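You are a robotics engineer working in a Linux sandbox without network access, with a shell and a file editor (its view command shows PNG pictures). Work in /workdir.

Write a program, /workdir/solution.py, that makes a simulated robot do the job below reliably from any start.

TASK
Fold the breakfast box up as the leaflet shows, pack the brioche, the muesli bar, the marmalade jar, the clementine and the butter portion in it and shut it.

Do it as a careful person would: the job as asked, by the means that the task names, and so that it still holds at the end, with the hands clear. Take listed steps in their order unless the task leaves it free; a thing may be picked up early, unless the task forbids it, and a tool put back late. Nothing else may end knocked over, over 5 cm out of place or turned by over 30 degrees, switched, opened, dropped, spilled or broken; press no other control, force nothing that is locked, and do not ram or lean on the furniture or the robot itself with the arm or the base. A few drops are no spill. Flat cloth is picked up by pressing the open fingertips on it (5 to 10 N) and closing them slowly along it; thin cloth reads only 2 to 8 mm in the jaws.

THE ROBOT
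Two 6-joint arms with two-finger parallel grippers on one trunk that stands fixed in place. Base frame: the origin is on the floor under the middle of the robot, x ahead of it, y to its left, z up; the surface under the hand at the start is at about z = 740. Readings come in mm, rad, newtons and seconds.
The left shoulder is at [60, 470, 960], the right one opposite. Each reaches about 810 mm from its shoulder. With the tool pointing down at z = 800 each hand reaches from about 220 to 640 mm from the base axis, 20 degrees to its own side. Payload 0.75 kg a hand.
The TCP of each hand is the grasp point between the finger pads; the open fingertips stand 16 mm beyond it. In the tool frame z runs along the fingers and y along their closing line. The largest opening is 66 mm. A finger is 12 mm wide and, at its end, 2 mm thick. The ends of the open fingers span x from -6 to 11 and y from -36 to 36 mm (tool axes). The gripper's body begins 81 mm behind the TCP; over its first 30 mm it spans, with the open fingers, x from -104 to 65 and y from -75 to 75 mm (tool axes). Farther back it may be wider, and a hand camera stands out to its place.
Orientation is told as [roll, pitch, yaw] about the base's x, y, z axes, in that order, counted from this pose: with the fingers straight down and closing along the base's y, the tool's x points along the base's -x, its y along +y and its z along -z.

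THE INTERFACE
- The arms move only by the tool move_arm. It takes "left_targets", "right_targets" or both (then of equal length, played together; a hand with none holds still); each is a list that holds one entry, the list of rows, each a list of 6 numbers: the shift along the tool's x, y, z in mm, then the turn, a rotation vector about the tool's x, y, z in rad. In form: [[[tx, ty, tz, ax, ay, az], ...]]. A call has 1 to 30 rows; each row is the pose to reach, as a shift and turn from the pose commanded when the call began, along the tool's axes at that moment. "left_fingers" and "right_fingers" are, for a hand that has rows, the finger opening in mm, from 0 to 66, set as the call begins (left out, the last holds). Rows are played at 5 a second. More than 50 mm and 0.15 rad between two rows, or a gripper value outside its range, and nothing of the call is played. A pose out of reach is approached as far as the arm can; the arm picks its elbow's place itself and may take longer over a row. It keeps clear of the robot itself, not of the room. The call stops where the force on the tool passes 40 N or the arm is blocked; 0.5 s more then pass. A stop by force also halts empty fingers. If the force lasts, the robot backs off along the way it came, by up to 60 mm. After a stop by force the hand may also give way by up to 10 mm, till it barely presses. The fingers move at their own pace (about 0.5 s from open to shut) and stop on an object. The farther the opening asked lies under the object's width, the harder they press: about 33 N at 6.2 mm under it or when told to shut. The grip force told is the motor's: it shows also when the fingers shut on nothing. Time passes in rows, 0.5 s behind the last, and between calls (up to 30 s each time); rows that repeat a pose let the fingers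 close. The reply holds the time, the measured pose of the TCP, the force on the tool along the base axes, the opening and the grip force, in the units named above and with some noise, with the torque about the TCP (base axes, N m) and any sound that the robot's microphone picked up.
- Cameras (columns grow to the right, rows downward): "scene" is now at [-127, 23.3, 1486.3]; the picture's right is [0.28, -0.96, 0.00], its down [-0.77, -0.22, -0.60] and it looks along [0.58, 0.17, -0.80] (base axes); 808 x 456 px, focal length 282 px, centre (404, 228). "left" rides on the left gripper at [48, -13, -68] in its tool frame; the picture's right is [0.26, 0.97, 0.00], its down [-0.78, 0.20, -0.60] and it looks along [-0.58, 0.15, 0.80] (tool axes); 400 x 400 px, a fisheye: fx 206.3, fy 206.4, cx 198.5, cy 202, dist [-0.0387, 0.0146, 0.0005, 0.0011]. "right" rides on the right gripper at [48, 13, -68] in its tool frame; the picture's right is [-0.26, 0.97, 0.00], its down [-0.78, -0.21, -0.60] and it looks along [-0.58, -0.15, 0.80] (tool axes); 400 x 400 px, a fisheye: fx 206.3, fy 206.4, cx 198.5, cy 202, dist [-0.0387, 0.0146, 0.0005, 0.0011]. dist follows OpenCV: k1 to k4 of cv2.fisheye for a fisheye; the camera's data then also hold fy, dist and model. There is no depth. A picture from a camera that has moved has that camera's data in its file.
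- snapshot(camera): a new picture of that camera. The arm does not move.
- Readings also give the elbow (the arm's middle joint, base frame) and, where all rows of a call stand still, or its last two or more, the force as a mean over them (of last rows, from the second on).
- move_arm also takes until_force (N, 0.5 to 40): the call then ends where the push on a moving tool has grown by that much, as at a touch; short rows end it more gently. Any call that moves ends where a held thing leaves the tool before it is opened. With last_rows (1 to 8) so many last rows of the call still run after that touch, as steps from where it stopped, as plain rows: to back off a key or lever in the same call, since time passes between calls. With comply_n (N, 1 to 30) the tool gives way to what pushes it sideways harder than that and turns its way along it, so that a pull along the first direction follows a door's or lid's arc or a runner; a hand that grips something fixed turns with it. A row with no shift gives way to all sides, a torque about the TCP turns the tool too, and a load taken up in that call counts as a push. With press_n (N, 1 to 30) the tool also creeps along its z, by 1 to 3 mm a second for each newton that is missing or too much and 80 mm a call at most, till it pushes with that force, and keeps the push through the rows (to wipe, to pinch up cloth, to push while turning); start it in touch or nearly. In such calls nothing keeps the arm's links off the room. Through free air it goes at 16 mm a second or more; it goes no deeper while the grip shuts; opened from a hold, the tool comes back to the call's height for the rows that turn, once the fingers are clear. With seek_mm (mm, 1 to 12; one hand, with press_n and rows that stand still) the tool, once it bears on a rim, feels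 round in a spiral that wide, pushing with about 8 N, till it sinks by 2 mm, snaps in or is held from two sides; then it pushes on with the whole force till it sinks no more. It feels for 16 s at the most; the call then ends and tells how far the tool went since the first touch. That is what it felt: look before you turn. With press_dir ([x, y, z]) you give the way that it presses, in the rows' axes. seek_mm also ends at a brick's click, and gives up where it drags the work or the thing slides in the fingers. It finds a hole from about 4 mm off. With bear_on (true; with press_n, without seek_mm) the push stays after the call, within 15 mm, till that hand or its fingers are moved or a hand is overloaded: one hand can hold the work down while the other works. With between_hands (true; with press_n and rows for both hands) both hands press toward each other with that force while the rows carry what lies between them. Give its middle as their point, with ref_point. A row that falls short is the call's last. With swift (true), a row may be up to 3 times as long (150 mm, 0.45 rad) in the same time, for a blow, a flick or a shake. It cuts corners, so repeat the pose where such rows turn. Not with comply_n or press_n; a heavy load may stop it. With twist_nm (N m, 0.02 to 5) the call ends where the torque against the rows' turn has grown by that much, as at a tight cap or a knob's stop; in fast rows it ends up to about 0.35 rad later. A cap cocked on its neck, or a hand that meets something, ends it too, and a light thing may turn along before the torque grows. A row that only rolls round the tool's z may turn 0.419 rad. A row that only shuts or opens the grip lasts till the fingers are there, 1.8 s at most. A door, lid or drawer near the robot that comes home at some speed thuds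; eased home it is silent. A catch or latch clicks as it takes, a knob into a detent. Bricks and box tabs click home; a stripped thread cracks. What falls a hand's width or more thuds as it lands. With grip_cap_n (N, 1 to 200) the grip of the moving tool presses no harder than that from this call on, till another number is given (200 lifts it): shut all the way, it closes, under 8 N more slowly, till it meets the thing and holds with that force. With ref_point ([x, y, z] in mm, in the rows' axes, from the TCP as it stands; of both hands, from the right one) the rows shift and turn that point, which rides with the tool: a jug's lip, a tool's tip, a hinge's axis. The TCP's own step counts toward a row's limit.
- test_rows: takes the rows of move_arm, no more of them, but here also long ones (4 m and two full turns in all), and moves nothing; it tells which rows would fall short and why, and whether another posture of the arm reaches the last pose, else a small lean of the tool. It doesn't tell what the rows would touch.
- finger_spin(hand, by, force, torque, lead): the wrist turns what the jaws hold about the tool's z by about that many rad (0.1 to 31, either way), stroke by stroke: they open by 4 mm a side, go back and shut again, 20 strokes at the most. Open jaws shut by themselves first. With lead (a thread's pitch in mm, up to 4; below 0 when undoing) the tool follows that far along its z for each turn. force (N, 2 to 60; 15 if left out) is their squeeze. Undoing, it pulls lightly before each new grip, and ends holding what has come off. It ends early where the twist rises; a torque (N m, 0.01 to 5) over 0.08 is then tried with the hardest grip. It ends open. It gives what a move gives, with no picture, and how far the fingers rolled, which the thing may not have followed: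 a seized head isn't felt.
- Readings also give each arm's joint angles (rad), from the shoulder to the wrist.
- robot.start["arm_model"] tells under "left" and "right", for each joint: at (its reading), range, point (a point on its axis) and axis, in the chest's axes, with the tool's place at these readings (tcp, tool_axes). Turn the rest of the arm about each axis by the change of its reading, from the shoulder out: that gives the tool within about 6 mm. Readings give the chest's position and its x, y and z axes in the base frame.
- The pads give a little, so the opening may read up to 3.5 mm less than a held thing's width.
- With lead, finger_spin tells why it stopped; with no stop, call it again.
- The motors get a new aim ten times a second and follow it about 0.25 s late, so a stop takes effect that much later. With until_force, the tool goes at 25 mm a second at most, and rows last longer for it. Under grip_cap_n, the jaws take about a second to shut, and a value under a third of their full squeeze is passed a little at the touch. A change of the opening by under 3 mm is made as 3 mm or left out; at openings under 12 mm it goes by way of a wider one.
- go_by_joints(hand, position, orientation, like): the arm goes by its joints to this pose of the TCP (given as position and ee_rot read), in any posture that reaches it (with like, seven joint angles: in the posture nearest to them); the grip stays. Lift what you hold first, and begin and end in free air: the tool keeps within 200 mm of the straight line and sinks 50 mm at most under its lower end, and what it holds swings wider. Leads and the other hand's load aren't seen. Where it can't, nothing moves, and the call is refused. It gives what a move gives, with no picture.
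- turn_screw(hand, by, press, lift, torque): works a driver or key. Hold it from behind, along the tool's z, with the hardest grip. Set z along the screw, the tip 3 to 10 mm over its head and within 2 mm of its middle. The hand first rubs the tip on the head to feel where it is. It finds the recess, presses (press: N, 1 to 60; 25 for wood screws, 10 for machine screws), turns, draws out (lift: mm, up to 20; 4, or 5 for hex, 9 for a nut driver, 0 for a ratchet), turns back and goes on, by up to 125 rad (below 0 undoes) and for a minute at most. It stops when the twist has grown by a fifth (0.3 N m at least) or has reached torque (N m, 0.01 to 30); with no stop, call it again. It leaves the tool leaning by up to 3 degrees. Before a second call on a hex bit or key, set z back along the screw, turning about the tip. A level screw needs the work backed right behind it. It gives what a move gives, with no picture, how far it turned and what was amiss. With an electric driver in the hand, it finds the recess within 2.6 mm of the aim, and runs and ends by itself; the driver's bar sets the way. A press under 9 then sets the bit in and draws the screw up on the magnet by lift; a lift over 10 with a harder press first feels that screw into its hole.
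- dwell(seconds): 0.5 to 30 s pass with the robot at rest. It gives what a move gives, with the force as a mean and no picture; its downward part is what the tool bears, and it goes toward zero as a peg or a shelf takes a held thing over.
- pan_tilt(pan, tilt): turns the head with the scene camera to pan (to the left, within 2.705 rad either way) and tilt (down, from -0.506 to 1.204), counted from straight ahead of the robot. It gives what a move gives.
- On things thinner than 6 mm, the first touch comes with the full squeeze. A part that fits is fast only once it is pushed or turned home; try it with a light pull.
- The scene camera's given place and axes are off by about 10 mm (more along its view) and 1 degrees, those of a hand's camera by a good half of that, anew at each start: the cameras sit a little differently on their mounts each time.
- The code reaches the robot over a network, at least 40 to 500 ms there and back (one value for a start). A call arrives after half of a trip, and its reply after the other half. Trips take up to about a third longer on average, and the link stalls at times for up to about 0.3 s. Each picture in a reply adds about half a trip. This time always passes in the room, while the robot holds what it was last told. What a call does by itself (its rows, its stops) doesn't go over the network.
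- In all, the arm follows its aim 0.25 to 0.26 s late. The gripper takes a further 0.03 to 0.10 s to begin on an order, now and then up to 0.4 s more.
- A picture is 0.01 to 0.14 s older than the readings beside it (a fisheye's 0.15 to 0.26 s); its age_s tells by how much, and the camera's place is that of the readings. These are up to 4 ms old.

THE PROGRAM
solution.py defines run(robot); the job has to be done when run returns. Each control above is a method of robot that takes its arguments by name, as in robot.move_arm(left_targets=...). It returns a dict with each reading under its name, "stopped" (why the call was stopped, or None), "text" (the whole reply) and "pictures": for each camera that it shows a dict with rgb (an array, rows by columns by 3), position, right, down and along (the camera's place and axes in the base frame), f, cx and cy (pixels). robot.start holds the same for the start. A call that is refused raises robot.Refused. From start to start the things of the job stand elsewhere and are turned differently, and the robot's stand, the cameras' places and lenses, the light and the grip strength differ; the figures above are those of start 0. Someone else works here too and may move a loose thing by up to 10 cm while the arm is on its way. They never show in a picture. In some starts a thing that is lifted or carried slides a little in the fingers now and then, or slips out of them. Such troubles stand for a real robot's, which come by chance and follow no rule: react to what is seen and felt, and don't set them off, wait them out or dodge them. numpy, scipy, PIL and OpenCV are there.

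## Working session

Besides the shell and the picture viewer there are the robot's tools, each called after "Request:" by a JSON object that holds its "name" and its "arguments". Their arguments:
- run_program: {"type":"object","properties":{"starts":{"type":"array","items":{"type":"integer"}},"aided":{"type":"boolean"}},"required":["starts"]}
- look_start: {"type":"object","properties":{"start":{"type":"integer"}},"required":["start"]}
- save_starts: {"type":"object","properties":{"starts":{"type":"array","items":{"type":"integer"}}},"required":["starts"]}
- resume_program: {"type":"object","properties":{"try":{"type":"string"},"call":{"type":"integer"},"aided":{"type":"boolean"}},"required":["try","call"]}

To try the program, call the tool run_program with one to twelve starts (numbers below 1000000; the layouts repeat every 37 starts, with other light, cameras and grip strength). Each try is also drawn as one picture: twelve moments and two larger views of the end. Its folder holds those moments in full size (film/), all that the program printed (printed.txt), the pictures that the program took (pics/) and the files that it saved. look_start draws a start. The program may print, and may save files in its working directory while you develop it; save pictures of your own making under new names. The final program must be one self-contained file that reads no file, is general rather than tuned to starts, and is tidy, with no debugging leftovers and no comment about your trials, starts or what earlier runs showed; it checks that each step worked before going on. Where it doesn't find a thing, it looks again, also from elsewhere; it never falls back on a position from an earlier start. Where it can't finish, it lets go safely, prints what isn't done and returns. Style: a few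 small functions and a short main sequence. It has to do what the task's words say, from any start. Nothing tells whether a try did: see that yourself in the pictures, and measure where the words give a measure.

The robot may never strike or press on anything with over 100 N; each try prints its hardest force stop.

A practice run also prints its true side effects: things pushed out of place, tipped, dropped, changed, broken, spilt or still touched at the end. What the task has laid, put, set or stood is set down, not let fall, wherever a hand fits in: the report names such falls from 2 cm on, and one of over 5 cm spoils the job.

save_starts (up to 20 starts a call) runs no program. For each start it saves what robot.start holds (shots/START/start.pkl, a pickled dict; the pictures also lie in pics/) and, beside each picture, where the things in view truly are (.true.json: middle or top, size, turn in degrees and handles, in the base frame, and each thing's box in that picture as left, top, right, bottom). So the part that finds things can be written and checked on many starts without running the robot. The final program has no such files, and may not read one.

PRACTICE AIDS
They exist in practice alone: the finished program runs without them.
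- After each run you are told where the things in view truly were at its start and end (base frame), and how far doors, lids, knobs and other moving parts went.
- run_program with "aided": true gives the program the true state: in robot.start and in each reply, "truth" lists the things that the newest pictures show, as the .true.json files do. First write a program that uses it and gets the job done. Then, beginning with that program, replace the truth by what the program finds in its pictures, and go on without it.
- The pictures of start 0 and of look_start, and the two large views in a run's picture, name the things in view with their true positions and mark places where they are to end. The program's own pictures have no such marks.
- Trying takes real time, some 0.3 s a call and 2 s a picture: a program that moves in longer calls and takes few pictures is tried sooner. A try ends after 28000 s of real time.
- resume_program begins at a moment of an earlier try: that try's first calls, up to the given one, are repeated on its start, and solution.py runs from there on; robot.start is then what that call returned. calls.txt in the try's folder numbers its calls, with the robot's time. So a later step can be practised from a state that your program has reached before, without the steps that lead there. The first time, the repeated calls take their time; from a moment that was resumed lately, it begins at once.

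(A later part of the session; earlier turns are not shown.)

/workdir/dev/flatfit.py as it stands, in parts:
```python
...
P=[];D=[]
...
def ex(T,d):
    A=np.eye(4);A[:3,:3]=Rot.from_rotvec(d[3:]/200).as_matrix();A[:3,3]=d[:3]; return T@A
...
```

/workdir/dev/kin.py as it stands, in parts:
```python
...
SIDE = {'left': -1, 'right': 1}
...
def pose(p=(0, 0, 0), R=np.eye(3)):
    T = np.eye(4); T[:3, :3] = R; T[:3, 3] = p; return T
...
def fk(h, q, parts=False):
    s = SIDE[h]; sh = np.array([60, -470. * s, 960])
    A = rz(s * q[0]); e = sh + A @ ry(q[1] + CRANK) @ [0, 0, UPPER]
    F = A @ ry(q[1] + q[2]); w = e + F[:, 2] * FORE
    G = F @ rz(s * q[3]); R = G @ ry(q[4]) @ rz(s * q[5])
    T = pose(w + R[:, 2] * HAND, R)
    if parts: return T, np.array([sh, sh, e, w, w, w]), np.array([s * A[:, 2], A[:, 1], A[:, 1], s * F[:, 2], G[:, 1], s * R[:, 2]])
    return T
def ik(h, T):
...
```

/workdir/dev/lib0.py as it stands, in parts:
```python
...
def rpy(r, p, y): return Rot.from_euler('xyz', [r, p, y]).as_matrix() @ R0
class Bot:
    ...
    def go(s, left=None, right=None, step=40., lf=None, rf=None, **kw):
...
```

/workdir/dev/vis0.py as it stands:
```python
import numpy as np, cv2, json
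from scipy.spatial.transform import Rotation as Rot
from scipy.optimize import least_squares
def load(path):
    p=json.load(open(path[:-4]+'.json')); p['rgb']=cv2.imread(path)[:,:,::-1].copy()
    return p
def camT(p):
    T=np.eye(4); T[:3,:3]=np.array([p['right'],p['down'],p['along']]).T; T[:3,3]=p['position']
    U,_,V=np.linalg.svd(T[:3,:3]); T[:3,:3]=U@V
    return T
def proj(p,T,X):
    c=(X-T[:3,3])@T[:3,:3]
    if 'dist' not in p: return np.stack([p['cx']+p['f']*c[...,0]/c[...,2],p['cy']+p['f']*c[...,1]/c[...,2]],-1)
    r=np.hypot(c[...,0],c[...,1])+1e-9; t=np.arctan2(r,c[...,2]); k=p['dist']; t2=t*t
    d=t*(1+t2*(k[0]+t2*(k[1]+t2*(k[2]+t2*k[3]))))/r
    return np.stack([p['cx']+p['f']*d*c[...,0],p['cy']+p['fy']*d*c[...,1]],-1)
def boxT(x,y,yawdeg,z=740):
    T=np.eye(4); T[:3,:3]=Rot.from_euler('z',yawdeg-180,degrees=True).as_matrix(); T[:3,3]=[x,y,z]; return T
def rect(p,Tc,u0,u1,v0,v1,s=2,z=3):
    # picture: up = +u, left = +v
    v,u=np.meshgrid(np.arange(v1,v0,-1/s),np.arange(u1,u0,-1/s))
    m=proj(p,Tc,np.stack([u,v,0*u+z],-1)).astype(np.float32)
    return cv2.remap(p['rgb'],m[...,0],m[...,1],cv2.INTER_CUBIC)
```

View /workdir/view/a.png

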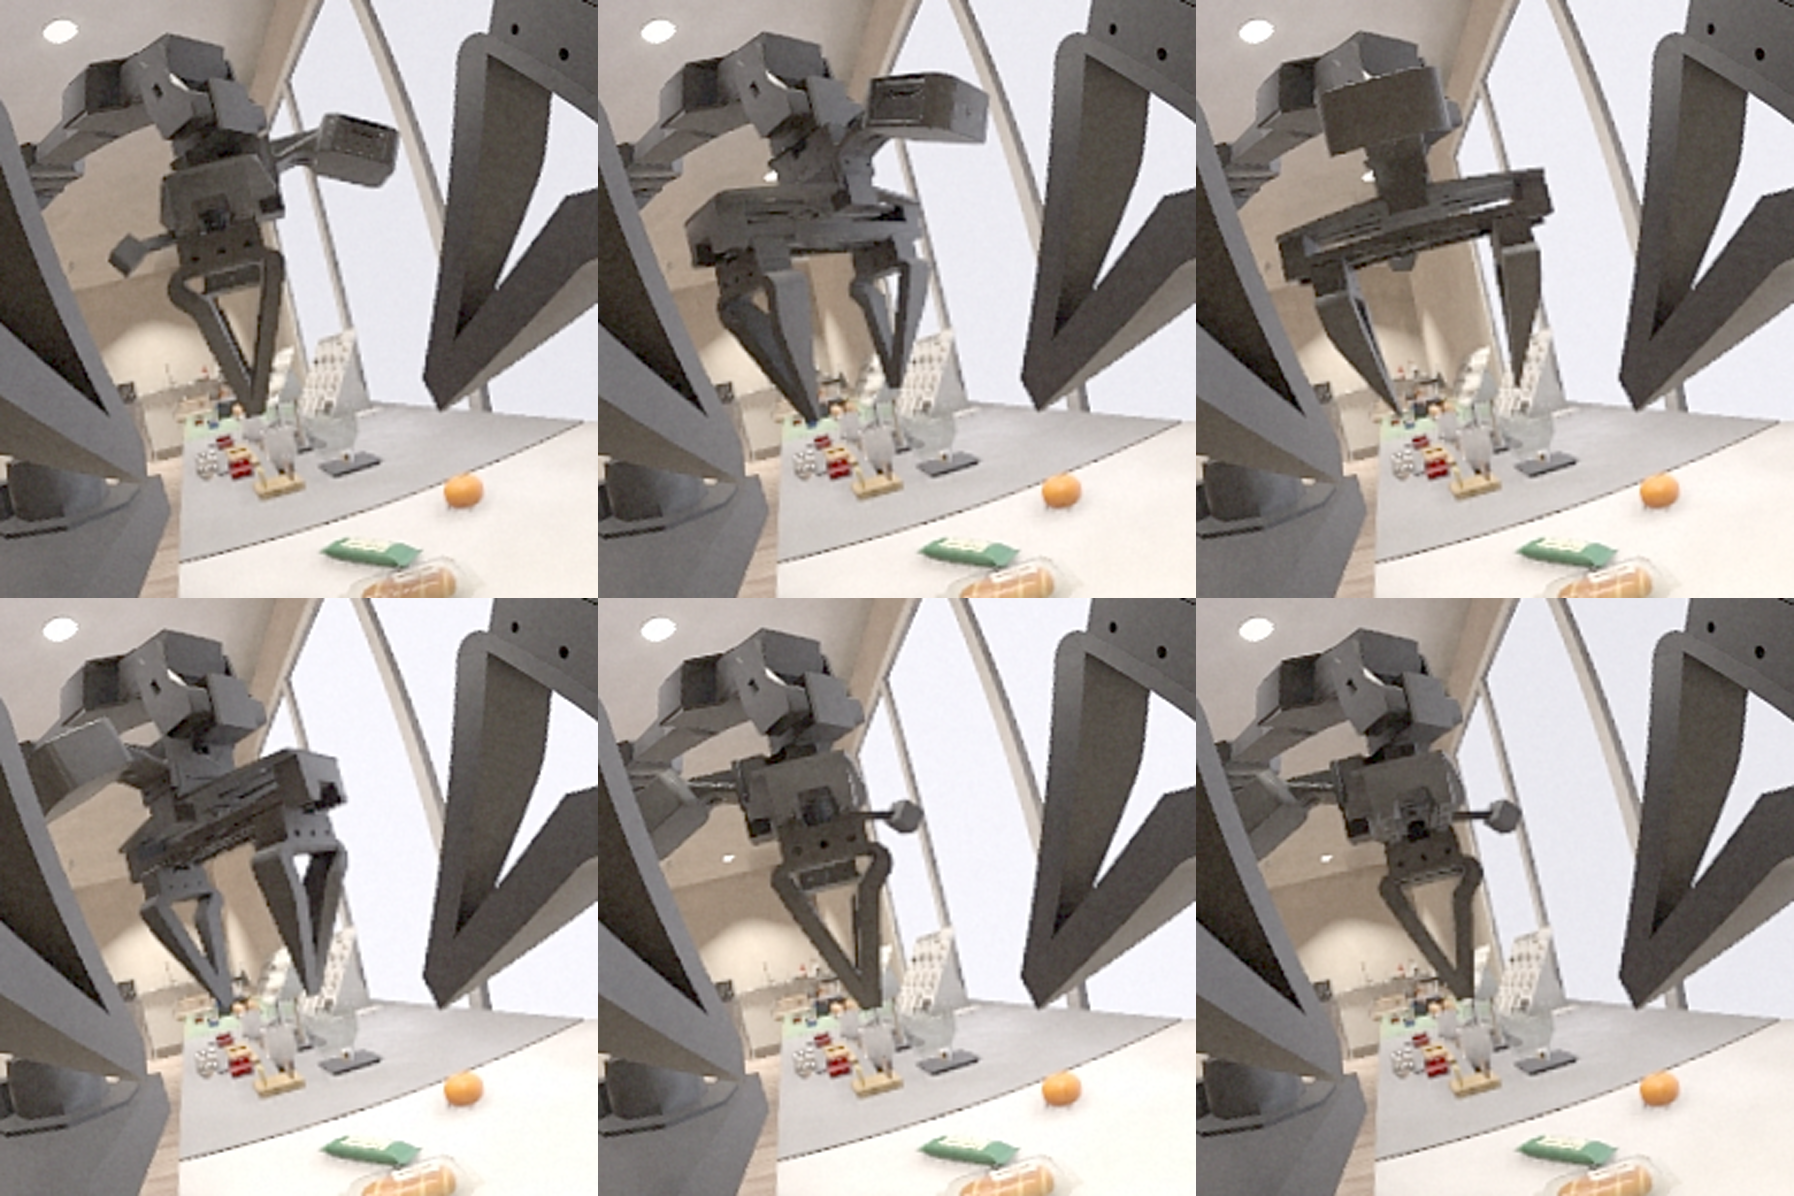

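```bash
cd /workdir
python3 - <<'E'
import sys; sys.path.insert(0,'dev')
from flatfit import *; from kin import *; from lib0 import *
np.set_printoptions(suppress=True,precision=2,linewidth=200)
for s in (12,26):
  log=pickle.load(open(f'runs/005_start{s}/log.pkl','rb'))
  for h in ('left','right'):
    X=[];Y=[]
    for e in log:
        if e['h']!=h or e['tag']!='pose': continue
        r=e['r']; q=ik(h,pose(r[h+'_position'],rpy(*r[h+'_ee_rot']))); T,P,A=fk(h,q,True)
        X.append(ik(h,pose(*e['cmd'][h]))-q); Y.append([(np.cross(T[:3,3]-P[j],r[h+'_mean force'])/1000+r[h+'_torque'])@A[j] for j in range(6)])
    X=np.array(X);Y=np.array(Y)
    print(s,h,'K',np.array([np.polyfit(X[:,j],Y[:,j],1)[0] for j in range(6)]),'corr',np.array([np.corrcoef(X[:,j],Y[:,j])[0,1] for j in range(6)]),'std mrad',X.std(0)*1000, 'mean',X.mean(0)*1000)
out=pickle.load(open('dev/armdata.pkl','rb'))
for (s,h),E in out.items():
    Q=[ik(h,e['read']) for e in E]; M0=np.linalg.inv(E[0]['read'])@E[0]['rep']
    def res(z):
        r=[]
        for e,q in zip(E,Q):
            T=fk(h,q+z[6:]/1000); X=e['cam']@np.linalg.inv(ex(np.eye(4),z[:6])@M0)
            r.append(np.r_[X[:3,3]-T[:3,3],Rot.from_matrix(X[:3,:3]@T[:3,:3].T).as_rotvec()*150])
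        return np.r_[np.ravel(r),z*.02]
    o=least_squares(res,np.zeros(12),loss='soft_l1'); print(s,h,o.x.round(1).tolist())
print(M0.round(4)); E=out[26,'left'][0]; print((np.linalg.inv(E['read'])@E['rep']).round(4).tolist(),M0.round(4).tolist())
E
```

```text
12 left K [ -61.74  -38.36 -188.26   -5.33  -13.27    1.65] corr [-0.38 -0.54 -0.71 -0.33 -0.06  0.27] std mrad [ 2.91 10.96  7.49  9.93  5.71  9.85] mean [ 0.22 -7.25  3.45 10.35 -4.39 -6.67]
12 right K [ -23.62  -25.76 -201.02   -1.81    7.91   -0.43] corr [-0.18 -0.47 -0.85 -0.11  0.04 -0.08] std mrad [ 3.22  8.    6.92 11.41  4.96 10.34] mean [-0.27 -0.4  -0.22 -3.82 -0.06  4.84]
26 left K [  29.35  -38.43 -246.2    -3.73   65.16    2.23] corr [ 0.19 -0.55 -0.87 -0.17  0.28  0.37] std mrad [ 2.81 10.17  6.86  8.78  4.6   9.21] mean [ 1.14 -4.76  0.71  7.2  -3.9  -1.71]
26 right K [-19.77 -31.33 -38.38  -1.34 -30.19  -1.11] corr [-0.14 -0.73 -0.27 -0.09 -0.24 -0.18] std mrad [ 2.71 10.06 10.26  8.97  7.54  8.4 ] mean [ -0.26  -2.6    1.36 -10.27  -0.73   6.09]
12 left [7.6, 1.2, -5.4, -0.0, 0.6, 5.8, -33.9, 2.8, -8.7, 65.1, 43.9, -1.2]
12 right [-0.7, -5.9, 5.8, 1.1, 0.4, -6.4, -6.0, -11.0, 14.8, 41.2, -30.7, -1.3]
26 left [-1.0, 3.3, -0.8, -1.6, -0.2, 8.1, 12.7, 13.8, -10.8, -54.9, 12.1, -1.6]
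26 right [4.1, -2.0, -6.2, 0.2, 0.6, 0.6, -7.2, -0.8, -9.2, 18.7, 18.4, 0.1]
[[ -0.26  -0.78  -0.58  47.04]
 [  0.97  -0.21  -0.15  13.39]
 [  0.    -0.6    0.8  -67.74]
 [  0.     0.     0.     1.  ]]
[[0.2548, -0.7764, -0.5764, 47.0763], [0.967, 0.2041, 0.1525, -13.2534], [-0.0008, -0.5963, 0.8028, -66.9399], [0.0, 0.0, 0.0, 1.0]] [[-0.2566, -0.7757, -0.5766, 47.0355], [0.9665, -0.2055, -0.1536, 13.3911], [0.0007, -0.5967, 0.8025, -67.7446], [0.0, 0.0, 0.0, 1.0]]
```

```bash
cd /workdir; cat > dev/e5.py <<'E'
def run(robot):
    b = Bot(robot); log = []; rng = np.random.default_rng(0)
    def rec(tag): log.append(dict(tag=tag, r={k: v for k, v in b.last.items() if k not in ('truth', 'pictures')}, cmd=dict(b.cmd)))
    rec('start')
    for i in range(2): b.last = robot.dwell(seconds=2); rec('dw')
    for i in range(60):
        if i % 6 == 0: base = {h: (np.array([rng.uniform(280, 420), -SIDE[h] * rng.uniform(130, 300), rng.uniform(830, 900)]), np.array([SIDE[h] * rng.uniform(0, .6), -rng.uniform(0, .5), rng.uniform(-1, 1)])) for h in SIDE}
        a = [20, 20, 8, 8, 3, 3][i % 6]
        b.go(**{h: [(p + rng.normal(0, a, 3), rpy(*(e + rng.normal(0, a / 300, 3))))] for h, (p, e) in base.items()}, step=20); rec('mv')
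        if i % 20 == 0:
            for k in (0.5, 0.5, 2, 5): b.last = robot.dwell(seconds=k); rec('dw')
    R = rpy(0, 0, 0)
    b.go(right=[([350, -100, 775], R)]); rec('c')
    for z in (765, 760, 755, 750, 745, 740, 735):
        b.go(right=[([350, -100, z], R)] * 3); rec('c')
    for d in ([10, 0], [20, 0], [30, 0], [30, 10], [30, 20], [30, 30]):
        b.go(right=[([350 + d[0], -100 + d[1], 740], R)] * 3); rec('c')
    b.go(right=[([380, -70, 790], R)]); rec('c')
    b.go(right=[([380, -70, 730], R)], step=5, until_force=4); rec('c'); print(b.last['text'])
    b.last = robot.dwell(seconds=1); rec('c')
    b.go(right=[([380, -70, 790], R)]); rec('c')
    pickle.dump(log, open('log.pkl', 'wb'))
E
cat dev/lib0.py dev/kin.py dev/e5.py > solution.py
```

```text
(no output)
```

Request:
{"name": "run_program", "arguments": {"starts": [12]}}

```text
start 12: the program ran to its end; ended at 161 s after 92 calls; force stops 1, the hardest at 43 N; side effects: none; picture: runs/007_start12/film.png
truly, at the start (base frame, mm): breakfast box middle [323.0, -70.0, 741.0], turned -174.0 degrees; brioche middle [386.0, 334.0, 757.0], turned -118.0 degrees; breakfast box inside top [323.0, -72.0, 743.0], turned -174.0 degrees; muesli bar middle [596.0, 299.0, 749.0], turned 87.0 degrees; marmalade jar middle [608.0, 126.0, 760.0], turned 90.0 degrees; clementine middle [518.0, 130.0, 759.0], turned 10.0 degrees; butter portion middle [489.0, 202.0, 748.0], turned 21.0 degrees; breakfast box back wall middle [337.0, -195.0, 741.0], turned to -0.0 degrees (shut 90.0, open 0.0); breakfast box left side middle [453.0, -56.0, 741.0], turned to 0.0 degrees (shut 90.0, open 0.0); breakfast box front wall middle [309.0, 55.0, 741.0], turned to -0.0 degrees (shut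 90.0, open 0.0); breakfast box right side middle [193.0, -85.0, 741.0], turned to 0.0 degrees (shut 90.0, open 0.0); breakfast box left back ear middle [466.0, -178.0, 741.0], turned to 0.0 degrees (shut 90.0, open 0.0); breakfast box wall top middle [305.0, 87.0, 741.0], turned to -0.0 degrees (shut 90.0, open 0.0); breakfast box left front ear middle [439.0, 66.0, 741.0], turned to -0.0 degrees (shut 90.0, open 0.0); breakfast box right back ear middle [206.0, -207.0, 741.0], turned to 0.0 degrees (shut 90.0, open 0.0); breakfast box right front ear middle [180.0, 37.0, 741.0], turned to -0.0 degrees (shut 90.0, open 0.0)
truly, at the end (base frame, mm): breakfast box middle [357.0, -40.0, 742.0], turned -175.0 degrees; brioche middle [386.0, 334.0, 757.0], turned -118.0 degrees; breakfast box inside top [357.0, -42.0, 743.0], turned -175.0 degrees; muesli bar middle [596.0, 299.0, 749.0], turned 87.0 degrees; marmalade jar middle [608.0, 126.0, 760.0], turned 90.0 degrees; clementine middle [518.0, 130.0, 759.0], turned 10.0 degrees; butter portion middle [489.0, 202.0, 748.0], turned 21.0 degrees; breakfast box back wall middle [369.0, -165.0, 741.0], turned to -0.0 degrees (shut 90.0, open 0.0); breakfast box left side middle [487.0, -27.0, 742.0], turned to 0.0 degrees (shut 90.0, open 0.0); breakfast box left back ear middle [499.0, -150.0, 742.0], turned to 0.1 degrees (shut 90.0, open 0.0); breakfast box right side middle [227.0, -52.0, 742.0], turned to 0.1 degrees (shut 90.0, open 0.0); breakfast box front wall middle [345.0, 85.0, 742.0], turned to 0.2 degrees (shut 90.0, open 0.0); breakfast box inner wall middle [339.0, 149.0, 742.0], turned to 0.0 degrees (shut 90.0, open 0.0); breakfast box right back ear middle [239.0, -174.0, 742.0], turned to 0.0 degrees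 (shut 90.0, open 0.0); breakfast box wall top middle [342.0, 117.0, 742.0], turned to 0.0 degrees (shut 90.0, open 0.0); breakfast box left front ear middle [475.0, 95.0, 742.0], turned to 0.0 degrees (shut 90.0, open 0.0)
truly, parts that move: breakfast box back wall turns from 90 (shut) to 0 (open) degrees: -0 at the start, -0 to -0 on the way, -0 at the end; breakfast box left side turns from 90 (shut) to 0 (open) degrees: 0 at the start, 0 to 0 on the way, 0 at the end; breakfast box front wall turns from 90 (shut) to 0 (open) degrees: -0 at the start, -0 to 0.2 on the way, 0.2 at the end; breakfast box right side turns from 90 (shut) to 0 (open) degrees: 0 at the start, 0 to 0.1 on the way, 0.1 at the end; breakfast box left back ear turns from 90 (shut) to 0 (open) degrees: 0 at the start, 0 to 0.1 on the way, 0.1 at the end; breakfast box wall top turns from 90 (shut) to 0 (open) degrees: -0 at the start, -0 to -0 on the way, 0 at the end; breakfast box left front ear turns from 90 (shut) to 0 (open) degrees: -0 at the start, -0 to -0 on the way, 0 at the end; breakfast box right back ear turns from 90 (shut) to 0 (open) degrees: 0 at the start, 0 to 0 on the way, 0 at the end
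STOP stopped in row 3 (right hand): the force on the tool passed its limit at 43 N (the readings are from after the stop); the commanded pose is now the measured one
STOP stopped in row 7 (right hand): the force on the tool changed by as much as was asked; the commanded pose now lies on the row's line, as far along as the tool got
time_s: 158.4
left_position: [329.1, 255.6, 870.9]
left_ee_rot: [-0.122, -0.311, -0.965]
left_contact_force: [1.1, 0.0, -0.3]
left_torque: [-0.01, 0.03, 0.0]
left_opening: 65.9
left_finger_force: 0.1
left_joint angles: [0.534, 0.037, 0.0, 2.255, 0.398, 0.656, -0.745]
left_elbow: [120.9, 433.7, 1257.9]
right_position: [380.8, -71.1, 768.1]
right_ee_rot: [0.002, 0.0, -0.002]
right_contact_force: [3.4, 2.2, -2.5]
right_torque: [0.14, -0.19, 0.04]
right_opening: 65.9
right_finger_force: 0.0
right_joint angles: [0.894, 0.801, 0.0, 1.326, 0.002, 1.014, 0.894]
right_elbow: [221.1, -269.9, 1125.9]
right joints allow a turn about the tool's z of: [2.094, -3.84]
chest position: [-0.0, -0.0, 960.0]
chest axes: [[1.0, 0.0, 0.0], [0.0, 1.0, 0.0], [0.0, 0.0, 1.0]]
head pan, tilt: [0.188, 0.824]
stops so far: 1, the hardest at 43 N
stopped in row 7 (right hand): the force on the tool changed by as much as was asked; the commanded pose now lies on the row's line, as far along as the tool got
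```

```bash
cd /workdir; python3 - <<'E'
import sys; sys.path.insert(0,'dev')
from flatfit import *; from kin import *; from lib0 import *
np.set_printoptions(suppress=True,precision=1,linewidth=200)
log=pickle.load(open('runs/007_start12/log.pkl','rb'))
h='right'; prev=None
for i,e in enumerate(log):
    r=e['r']; q=ik(h,pose(r[h+'_position'],rpy(*r[h+'_ee_rot']))); c=ik(h,pose(*e['cmd'][h]))
    if i<19 : print(e['tag'],r['time_s'],'err',((c-q)*1000).round(0),'dq',None if prev is None else ((q-prev)*1000).round(0))
    if e['tag']=='c': print(e['cmd'][h][0],r[h+'_position'],r[h+'_contact_force'],((c-q)*1000).round(0))
    prev=q
im=np.full((600,1800,3),255,np.uint8)
for k,h in enumerate(SIDE):
    L=[e for e in log if e['tag']=='mv']
    Q=np.array([ik(h,pose(e['r'][h+'_position'],rpy(*e['r'][h+'_ee_rot']))) for e in L]); C=np.array([ik(h,pose(*e['cmd'][h])) for e in L])
    for j in range(6):
        cx,cy=150+300*j,150+300*k; cv2.line(im,(cx-140,cy),(cx+140,cy),0); cv2.line(im,(cx,cy-140),(cx,cy+140),0)
        for t in(-20,-10,10,20): cv2.line(im,(cx-140,cy+5*t),(cx+140,cy+5*t),(200,200,200))
        for d,er in zip(np.diff(Q[:,j])*1000,(C-Q)[1:,j]*1000): cv2.circle(im,(int(cx+25*np.arcsinh(d/2)),int(cy-5*er)),2,(0,0,255),-1)
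cv2.imwrite('view/a.png',im)
E
```

```text
start 0.0 err [0. 0. 0. 0. 0. 0.] dq None
dw 2.7 err [-0.  1. -2.  0.  4. -0.] dq [ 0. -1.  2. -0. -4.  0.]
dw 5.6 err [-0.  1. -2.  0.  4. -0.] dq [0. 0. 0. 0. 0. 0.]
mv 9.2 err [  2.   8.   2.  20.   6. -22.] dq [  -27.  -292.  1097. -1482.  -936.  2096.]
dw 10.6 err [  3.   8.   2.  20.   7. -22.] dq [-0. -0.  0. -0. -0.  0.]
dw 12.0 err [  3.   8.   2.  20.   7. -22.] dq [0. 0. 0. 0. 0. 0.]
dw 14.8 err [  3.   8.   2.  20.   7. -22.] dq [0. 0. 0. 0. 0. 0.]
dw 20.7 err [  3.   8.   2.  20.   7. -22.] dq [0. 0. 0. 0. 0. 0.]
mv 22.4 err [  1.  -7.   5.  18.   3. -14.] dq [ -4. -90. 101. 121. -38. -81.]
mv 23.6 err [ -4.  10. -10.  18.   1. -25.] dq [ -80.   30. -111.  205.  -45. -281.]
mv 24.9 err [ 5. -2.  8.  1. 13.  0.] dq [100.   2.  28. -72. 128. 171.]
mv 26.2 err [  0.  17. -11.  -0.   3.  -0.] dq [ -60.   -0.  -32.  101.  -43. -153.]
mv 27.2 err [ 7. 15. -0. -8.  8. 11.] dq [ 18.   6.  -0. -29.  12.  58.]
mv 31.3 err [  5.   9. -11. -11.   4.   0.] dq [ -547.  -114.  -131.  1653.   669. -3644.]
mv 32.8 err [-1.  9. -8. -8.  3. 12.] dq [  -6.  148. -189.   -7.  213.   21.]
mv 34.3 err [  1. -16.  14.   1.  -8.   1.] dq [  67.  -44.  178.   69. -262.   -2.]
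mv 35.3 err [ 4. -9. -7. -6.  7. 15.] dq [23. -0. -5. 13. 42. 33.]
mv 36.6 err [-3.  9. -3. -8. -9.  3.] dq [-42.  11. -27. -11.   4. -11.]
mv 37.6 err [-6. -8. -5. -6.  2.  4.] dq [-1. -1. -6. -6. 16. 10.]
[ 350. -100.  775.] [350.9, -100.0, 778.7] [-4.0, -4.9, 2.1] [-1. 12. -8.  8.  8. -5.]
[ 350. -100.  765.] [350.1, -99.8, 768.6] [-3.3, -4.3, 2.3] [-1.  8. -1.  3. -6.  2.]
[ 350. -100.  760.] [350.4, -99.5, 763.9] [-3.5, -4.5, 1.5] [-1.  9. -1.  3. -3.  2.]
[ 350. -100.  755.] [350.9, -98.9, 759.7] [-3.1, -3.9, 4.7] [-1.  9.  2.  3. -7.  2.]
[ 350. -100.  750.] [351.4, -98.4, 759.7] [-5.8, -6.7, 15.1] [ -1.  19.   3.   4. -15.   0.]
[ 350. -100.  745.] [352.5, -97.5, 759.7] [-9.4, -13.4, 23.9] [ -0.  29.   6.   4. -23.  -3.]
[ 350. -100.  740.] [352.8, -97.4, 759.7] [-9.3, -12.9, 30.8] [ -0.  39.   5.   5. -33.  -7.]
[353.3 -96.2 759.8] [353.3, -96.2, 759.8] [2.2, 2.8, 3.0] [0. 0. 0. 0. 0. 0.]
[ 360. -100.  740.] [357.6, -92.1, 759.9] [-12.6, -13.7, 29.4] [-13.  42.   0.  -5. -21. -20.]
[ 370. -100.  740.] [363.2, -87.8, 760.1] [-13.9, -12.1, 28.4] [-24.  41.   0.  -9. -18. -28.]
[ 380. -100.  740.] [369.5, -84.2, 760.4] [-13.5, -10.1, 26.4] [-33.  42.  -1. -12. -15. -33.]
[380. -90. 740.] [375.5, -79.9, 760.1] [-13.2, -11.9, 27.5] [-16.  40.   0. -11. -18. -17.]
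[380. -80. 740.] [380.0, -74.9, 760.2] [-11.3, -13.9, 26.9] [ -4.  43.  -6.  -6. -14. -12.]
[380. -70. 740.] [385.2, -68.9, 760.1] [-10.6, -14.5, 26.5] [  8.  42.  -7.  -4. -12.  -6.]
[380. -70. 790.] [378.9, -73.3, 780.5] [5.1, 5.6, -3.3] [  3. -13. -10.  -2.  13.   0.]
[380.8 -71.1 768.1] [380.8, -71.1, 768.1] [3.4, 2.2, -2.5] [0. 0. 0. 0. 0. 0.]
[380.8 -71.1 768.1] [379.5, -73.4, 768.2] [-2.0, -2.5, -0.8] [  0.  -0.   1.   2. -14.  -3.]
[380. -70. 790.] [376.9, -75.0, 782.3] [-0.2, 0.8, -4.3] [  1. -11.  -7.   2.  -6.  -3.]
```

View /workdir/view/a.png

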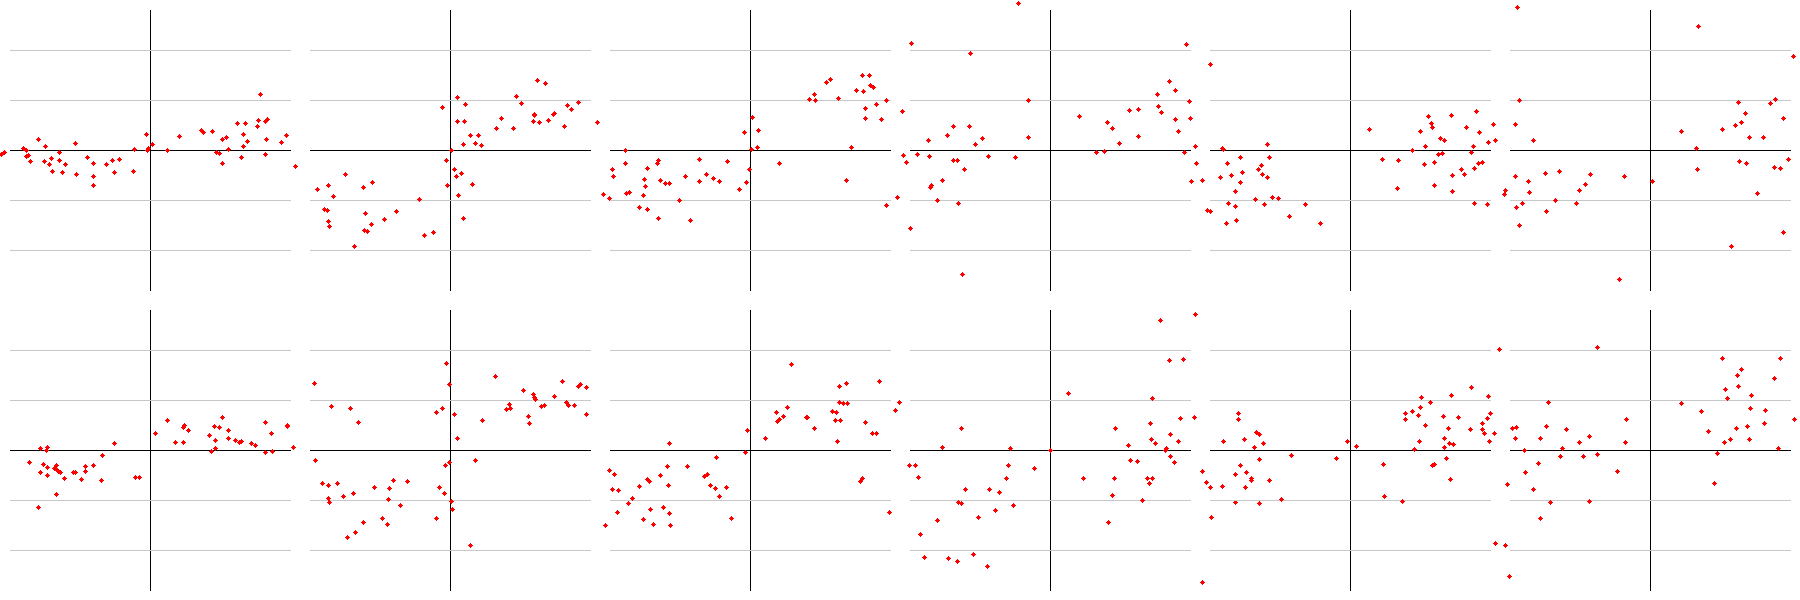

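```bash
cd /workdir
cat > dev/p1_arm.py <<'E'
import cv2
import numpy as np
from scipy.optimize import least_squares
from scipy.spatial.transform import Rotation

# ---------------------------------------------------------------- geometry (mm, rad)

UP = np.array([0.0, 0.0, 1.0])
DEG = np.pi / 180


class Trouble(Exception):
    """A step that cannot be completed."""


def unit(v):
    v = np.asarray(v, float)
    return v / (np.linalg.norm(v, axis=-1, keepdims=True) + 1e-12)


def rx(a):
    c, s = np.cos(a), np.sin(a)
    return np.array([[1, 0, 0], [0, c, -s], [0, s, c]])


def ry(a):
    c, s = np.cos(a), np.sin(a)
    return np.array([[c, 0, s], [0, 1, 0], [-s, 0, c]])


def rz(a):
    c, s = np.cos(a), np.sin(a)
    return np.array([[c, -s, 0], [s, c, 0], [0, 0, 1]])


def pose(p=(0, 0, 0), R=np.eye(3)):
    T = np.eye(4)
    T[:3, :3], T[:3, 3] = R, p
    return T


def inv(T):
    return pose(-T[:3, :3].T @ T[:3, 3], T[:3, :3].T)


def apply(T, points):
    return np.asarray(points, float) @ T[:3, :3].T + T[:3, 3]


def turn(point, axis, angle):
    """The rigid motion that turns about a line."""
    R = cv2.Rodrigues(unit(axis) * angle)[0]
    return pose(point - R @ point, R)


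def nudge(d):
    """A small rigid motion: a shift, and a turn given as mm at 200 mm."""
    return pose(d[:3], cv2.Rodrigues(np.asarray(d[3:6], float) / 200)[0])


def rotvec(R):
    return Rotation.from_matrix(R).as_rotvec()


def blend(A, B, t):
    R = A[:3, :3] @ cv2.Rodrigues(rotvec(A[:3, :3].T @ B[:3, :3]) * t)[0]
    return pose(A[:3, 3] + (B[:3, 3] - A[:3, 3]) * t, R)


def raised(T, dz):
    return pose((0, 0, dz)) @ T


# ---------------------------------------------------------------- arms

DOWN = np.diag([-1.0, 1.0, -1.0])
TIP = pose((4, 0, 16))                  # all hand poses are of the point between the fingertips
UPPER_ARM, FOREARM, WRIST, CRANK = 305.9, 300.0, 199.8, 0.196
Q_LOW = np.array([-3.05, -1.81, 0.30, -3.05, 0.12, -3.05])
Q_HIGH = np.array([3.05, 1.2217, 3.10, 3.05, 2.199, 3.05])
FRICTION = np.array([3.5, 9.5, 8.0, 7.0, 5.0, 7.0]) / 1000     # how far each joint trails its aim


class Arm:
    """One arm: its kinematics, its calibration and what it was last told."""

    def __init__(self, name, start):
        self.name, self.side = name, 1 if name == "right" else -1
        self.shoulder = np.array([60.0, -470.0 * self.side, 960.0])
        self.offsets = np.zeros(6)
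        self.lead = np.zeros(6)
        self.read(start)
        self.told, self.goal = self.reading, self.q

    def read(self, reply):
        R = Rotation.from_euler("xyz", reply[self.name + "_ee_rot"]).as_matrix() @ DOWN
        self.reading = pose(reply[self.name + "_position"], R)
        self.q = self.joints(self.reading)
        self.opening = reply[self.name + "_opening"]
        self.force = np.array(reply[self.name + "_contact_force"])

    def forward(self, q):
        waist = rz(self.side * q[0])
        fore = waist @ ry(q[1] + q[2])
        R = fore @ rz(self.side * q[3]) @ ry(q[4]) @ rz(self.side * q[5])
        elbow = self.shoulder + (waist @ ry(q[1] + CRANK))[:, 2] * UPPER_ARM
        return pose(elbow + fore[:, 2] * FOREARM + R[:, 2] * WRIST, R)

    def joints(self, T):
        w = T[:3, 3] - T[:3, 2] * WRIST - self.shoulder
        waist = np.arctan2(w[1], w[0])
        bend = np.arccos(np.clip((w @ w - UPPER_ARM ** 2 - FOREARM ** 2) / (2 * UPPER_ARM * FOREARM), -1, 1))
        lift = np.arctan2(np.hypot(w[0], w[1]), w[2])
        lift -= np.arctan2(FOREARM * np.sin(bend), UPPER_ARM + FOREARM * np.cos(bend))
        M = (rz(waist) @ ry(lift + bend)).T @ T[:3, :3]
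        return np.array([self.side * waist, lift - CRANK, bend + CRANK, self.side * np.arctan2(M[1, 2], M[0, 2]),
                         np.arccos(np.clip(M[2, 2], -1, 1)), self.side * np.arctan2(M[2, 1], -M[2, 0])])

    def tip_at(self, q):
        return self.forward(q + self.offsets) @ TIP

    def joints_for(self, tip):
        return self.joints(tip @ inv(TIP)) - self.offsets

    def slack(self, tip):
        """How far the nearest joint is from its end in this pose."""
        q = self.joints_for(tip)
        return min((q - Q_LOW).min(), (Q_HIGH - q).min())

    @property
    def tip(self):
        return self.tip_at(self.q)

    @property
    def aim(self):
        return self.tip_at(self.goal)

    def steps(self, path, step):
        """Joint angles along straight lines through the poses of a path."""
        out, last = [], self.aim
        for T in path:
            span = max(np.linalg.norm(T[:3, 3] - last[:3, 3]) / step,
                       np.linalg.norm(rotvec(last[:3, :3].T @ T[:3, :3])) / min(0.11, step / 80))
            n = max(1, int(np.ceil(span)))
            out += [self.joints_for(blend(last, T, (i + 1) / n)) for i in range(n)]
            last = T
        return out

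    def rows(self, steps):
        """Rows of move_arm for these joint angles, each leading by the joints' friction."""
        base, rows = inv(self.told), []
        for q in steps:
            self.lead = np.clip(self.lead + 4 * (q - self.goal), -FRICTION, FRICTION)
            self.goal, self.told = q, self.forward(q + self.lead)
            D = base @ self.told
            rows.append([float(x) for x in (*D[:3, 3], *rotvec(D[:3, :3]))])
        return rows

    def resync(self):
        self.told, self.goal, self.lead = self.reading, self.q, np.zeros(6)


class Body:
    """The robot: both arms and the cameras."""

    def __init__(self, robot):
        self.robot, self.reply = robot, robot.start
        self.left, self.right = Arm("left", robot.start), Arm("right", robot.start)

    def take(self, reply):
        self.reply = reply
        self.left.read(reply)
        self.right.read(reply)

    def play(self, steps, fingers=None, **options):
        """Plays lists of joint angles, one for each moving arm. Tells whether they ran to their end."""
        count = max(len(s) for s in steps.values())
        for first in range(0, count, 30):
            call = dict(options)
            for arm, s in steps.items():
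                call[arm.name + "_targets"] = [arm.rows((s + s[-1:] * (count - len(s)))[first:first + 30])]
                if fingers is not None:
                    call[arm.name + "_fingers"] = float(fingers)
            self.take(self.robot.move_arm(**call))
            short = [arm for arm in steps if arm.name + " hand out of reach" in self.reply["text"]]
            if self.reply["stopped"] or short:
                for arm in steps:
                    arm.resync()
                return False
        return True

    def move(self, arm, path, step=30, fingers=None, **options):
        return self.play({arm: arm.steps(path, step)}, fingers, **options)

    def grip(self, arm, opening, force=200, rows=3):
        return self.play({arm: [arm.goal] * rows}, opening, grip_cap_n=force)

    def picture(self, camera):
        return self.robot.snapshot(camera=camera)["pictures"][camera]
E
cat > dev/dbg.py <<'E'

# ---- debugging aids
import pickle, json
np.set_printoptions(suppress=True, precision=1, linewidth=200)
SHORT = {'left side':'far','right side':'near','left front ear':'farFE','right front ear':'nearFE','left back ear':'farBE','right back ear':'nearBE','front wall':'front','wall top':'top','inner wall':'inner','back wall':'back','lid':'lid','left lid wing':'farW','right lid wing':'nearW','lid flap':'flap'}
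def tbox(truth):
    t = [t for t in truth if t['name'] == 'breakfast box'][0]
    return pose((t['centre'][0], t['centre'][1], 740), rz((t['yaw'] - 180) * DEG))
def tstate(truth):
    o = ''
    for t in truth or []:
        n = t['name'][14:]
        if t['name'] == 'breakfast box': o += f"box{[int(c) for c in t['centre']]} {(t['yaw'])%360-180:.0f} t{t['tilt']} "
        if n in SHORT and abs(t['now']) > 1: o += f"{SHORT[n]}={t['now']:.0f} "
    return o
def say(b, tag, arm, B):
    r = b.reply; x = [l for l in r['text'].split('\n') if not l.startswith(('left_', 'right_', 'chest', 'head', 'time_s', 'left joints', 'right joints', 'stops so'))]
    print(f"{tag:8s} tip{apply(inv(B), arm.tip[:3, 3])} aim{apply(inv(B), arm.aim[:3, 3])} F{(B[:3,:3].T @ arm.force).round(0)} o{arm.opening} g{r[arm.name + '_finger_force']} | {tstate(r.get('truth'))}", *x)
E
cat > dev/e6.py <<'E'
def run(robot):
    b = Body(robot); L, R = b.left, b.right
    L.offsets = np.array([-33.9, 2.8, -8.7, 65.1, 43.9, 25]) / 1000; R.offsets = np.array([-6.0, -11.0, 14.8, 41.2, -30.7, -25]) / 1000
    B = tbox(robot.start['truth'])
    b.play({L: L.steps([pose((330, 450, 1000), DOWN)], 35), R: R.steps([pose((330, -500, 1000), DOWN)], 35)})
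    robot.pan_tilt(pan=-0.15, tilt=0.95); b.picture('scene')
    # one-handed lift of the far side
    O = rz(90 * DEG) @ ry(-15 * DEG) @ DOWN      # closing along u, leaning to the right shoulder
    hinge = np.array([99.5, -20, 3]); ax = np.array([0, -1., 0])
    def at(a, o, dz=0): return B @ raised(turn(hinge, ax, a * DEG) @ pose(hinge + [o / 2, 0, 0], O), dz)
    b.move(R, [at(-2.6, 66, 60), at(-2.6, 66, 12)]); say(b, 'above', R, B)
    b.move(R, [at(-2.6, 66, -3)], step=4); say(b, 'down', R, B); b.picture('right')
    b.move(R, [at(-2.6, 58, -3)] * 5, fingers=57, grip_cap_n=8); say(b, 'pinch', R, B); b.picture('right')
    for a in (5, 15, 25):
        b.move(R, [at(a, 58, -3)], step=4); say(b, f'roll{a}', R, B)
    b.picture('right')
    b.move(R, [at(25, 40, 0)] * 3, fingers=40); say(b, 'close', R, B)
    b.move(R, [at(25, 20, 2)] * 3, fingers=20); say(b, 'close', R, B); b.picture('right')
    b.move(R, [at(15, 10, 15)] * 3, fingers=10); say(b, 'close', R, B)
    b.grip(R, 66); say(b, 'open', R, B)
    b.move(R, [raised(R.aim, 80)]); say(b, 'up', R, B)
    b.take(robot.dwell(seconds=5)); say(b, 'wait', R, B); b.picture('right')
E
cat dev/p1_arm.py dev/dbg.py dev/e6.py > solution.py
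```

```text
(no output)
```

Request:
{"name": "run_program", "arguments": {"starts": [12], "aided": true}}

```text
start 12: the program ran to its end; ended at 36 s after 20 calls; force stops 0; side effects: none; picture: runs/008_start12/film.png
truly, at the start (base frame, mm): breakfast box middle [323.0, -70.0, 741.0], turned -174.0 degrees; brioche middle [386.0, 334.0, 757.0], turned -118.0 degrees; breakfast box inside top [323.0, -72.0, 743.0], turned -174.0 degrees; muesli bar middle [596.0, 299.0, 749.0], turned 87.0 degrees; marmalade jar middle [608.0, 126.0, 760.0], turned 90.0 degrees; clementine middle [518.0, 130.0, 759.0], turned 10.0 degrees; butter portion middle [489.0, 202.0, 748.0], turned 21.0 degrees; breakfast box back wall middle [337.0, -195.0, 741.0], turned to -0.0 degrees (shut 90.0, open 0.0); breakfast box left side middle [453.0, -56.0, 741.0], turned to 0.0 degrees (shut 90.0, open 0.0); breakfast box front wall middle [309.0, 55.0, 741.0], turned to -0.0 degrees (shut 90.0, open 0.0); breakfast box right side middle [193.0, -85.0, 741.0], turned to 0.0 degrees (shut 90.0, open 0.0); breakfast box left back ear middle [466.0, -178.0, 741.0], turned to 0.0 degrees (shut 90.0, open 0.0); breakfast box wall top middle [305.0, 87.0, 741.0], turned to -0.0 degrees (shut 90.0, open 0.0); breakfast box left front ear middle [439.0, 66.0, 741.0], turned to -0.0 degrees (shut 90.0, open 0.0); breakfast box right back ear middle [206.0, -207.0, 741.0], turned to 0.0 degrees (shut 90.0, open 0.0); breakfast box right front ear middle [180.0, 37.0, 741.0], turned to -0.0 degrees (shut 90.0, open 0.0)
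truly, at the end (base frame, mm): breakfast box middle [321.0, -71.0, 742.0], turned -173.0 degrees; brioche middle [386.0, 334.0, 757.0], turned -118.0 degrees; breakfast box inside top [321.0, -73.0, 743.0], turned -173.0 degrees; muesli bar middle [596.0, 299.0, 749.0], turned 87.0 degrees; marmalade jar middle [608.0, 126.0, 760.0], turned 90.0 degrees; clementine middle [518.0, 130.0, 759.0], turned 10.0 degrees; butter portion middle [489.0, 202.0, 748.0], turned 21.0 degrees; breakfast box left side middle [451.0, -56.0, 742.0], turned to 0.3 degrees (shut 90.0, open 0.0); breakfast box left back ear middle [464.0, -178.0, 742.0], turned to 0.0 degrees (shut 90.0, open 0.0); breakfast box back wall middle [335.0, -196.0, 742.0], turned to -0.0 degrees (shut 90.0, open 0.0); breakfast box left front ear middle [437.0, 66.0, 742.0], turned to 0.0 degrees (shut 90.0, open 0.0); breakfast box front wall middle [307.0, 54.0, 741.0], turned to 0.0 degrees (shut 90.0, open 0.0); breakfast box wall top middle [303.0, 86.0, 741.0], turned to 0.0 degrees (shut 90.0, open 0.0); breakfast box left lid wing middle [468.0, -306.0, 742.0], turned to 0.0 degrees (shut 90.0, open 0.0); breakfast box right side middle [191.0, -86.0, 742.0], turned to 0.0 degrees (shut 90.0, open 0.0); breakfast box inner wall middle [299.0, 118.0, 742.0], turned to 0.0 degrees (shut 90.0, open 0.0)
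truly, parts that move: breakfast box back wall turns from 90 (shut) to 0 (open) degrees: -0 at the start, -0 to -0 on the way, -0 at the end; breakfast box left side turns from 90 (shut) to 0 (open) degrees: 0 at the start, 0 to 6.8 on the way, 0.3 at the end; breakfast box front wall turns from 90 (shut) to 0 (open) degrees: -0 at the start, -0 to -0 on the way, 0 at the end; breakfast box right side turns from 90 (shut) to 0 (open) degrees: 0 at the start, 0 to 0 on the way, 0 at the end; breakfast box left back ear turns from 90 (shut) to 0 (open) degrees: 0 at the start, 0 to 0 on the way, 0 at the end; breakfast box wall top turns from 90 (shut) to 0 (open) degrees: -0 at the start, -0 to -0 on the way, 0 at the end; breakfast box left front ear turns from 90 (shut) to 0 (open) degrees: -0 at the start, -0 to -0 on the way, 0 at the end; breakfast box right back ear turns from 90 (shut) to 0 (open) degrees: 0 at the start, 0 to 0 on the way, 0 at the end
above    tip[128.7 -19.3  12.1] aim[132.5 -20.   13.5] F[-3. -2.  2.] o65.9 g0.1 | box[323, -70, 741] 6 t0 
down     tip[129.7 -18.7   4.4] aim[132.5 -20.   -1.5] F[-16. -12.  18.] o64.2 g0.0 | box[323, -70, 741] 6 t0 
pinch    tip[131.9 -18.3   4. ] aim[128.5 -20.   -1.3] F[7. 3. 5.] o58.2 g4.6 | box[323, -70, 741] 6 t0 
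roll5    tip[131.  -18.6   8. ] aim[128.4 -20.    2.5] F[6. 2. 6.] o58.2 g4.2 | box[323, -70, 741] 6 t0 far=7 
roll15   tip[130.3 -17.9  13.2] aim[127.5 -20.    7.5] F[3. 2. 8.] o57.1 g0.4 | box[324, -69, 741] 6 t0 
roll25   tip[128.2 -17.8  18.1] aim[125.8 -20.   12.3] F[3. 2. 4.] o56.8 g0.0 | box[325, -69, 741] 6 t0 
close    tip[119.7 -18.8  14.8] aim[117.6 -20.   11.5] F[5. 3. 0.] o39.8 g0.1 | box[324, -69, 741] 6 t0 
close    tip[108.3 -19.4  11.2] aim[108.6 -20.    9.2] F[ 3.  3. -2.] o21.0 g0.0 | box[321, -71, 742] 6 t0 
close    tip[104.1 -18.8  19.6] aim[104.3 -20.   19.3] F[-2. -2.  2.] o9.8 g0.1 | box[321, -71, 742] 7 t0 
open     tip[104.  -19.   19.4] aim[104.3 -20.   19.3] F[-5. -3.  2.] o65.4 g0.0 | box[321, -71, 742] 7 t0 
up       tip[104.3 -21.7  95. ] aim[104.3 -20.   99.3] F[-1. -0. -3.] o65.4 g0.2 | box[321, -71, 742] 7 t0 
wait     tip[104.2 -21.8  95.3] aim[104.3 -20.   99.3] F[-0.  1. -4.] o65.4 g0.0 | box[321, -71, 742] 7 t0
```

```bash
cd /workdir; python3 - <<'E'
s=open('dev/e6.py').read()
i=s.index("    b.move(R, [at(-2.6, 58")
s=s[:i].replace("; b.picture('right')","")+'''    b.grip(R, 50, 5, rows=5); say(b, 'pinch', R, B)
    for a in (5, 15, 25, 40):
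        b.move(R, [at(a, 58, -3)], step=5); say(b, f'roll{a}', R, B)
    b.picture('right')
    b.grip(R, 66); say(b, 'open', R, B)
    b.move(R, [raised(R.aim, 8)]); say(b, 'up', R, B)
    b.picture('right')
    b.move(R, [B @ pose((120, -20, 15), O)], step=8); say(b, 'level', R, B)
    b.move(R, [B @ pose((101.5, -20, 25), O)], step=8); say(b, 'in', R, B)
    b.grip(R, 0, 10, rows=6); say(b, 'grip', R, B); b.picture('right')
    T = R.aim
    for a in (15, 30, 40):
        b.move(R, [B @ turn(np.array([101.5, 0, 1.5]), ax, a * DEG) @ inv(B) @ T], step=6); say(b, f'over{a}', R, B)
    b.picture('right')
    b.grip(R, 66); say(b, 'open', R, B)
    b.move(R, [T, raised(T, 80)], step=10); say(b, 'up', R, B)
    for k in (2, 10, 30): b.take(robot.dwell(seconds=k)); say(b, 'wait', R, B)
    b.picture('right')
'''
open('dev/e6.py','w').write(s)
E
cat dev/p1_arm.py dev/dbg.py dev/e6.py > solution.py
```

```text
(no output)
```

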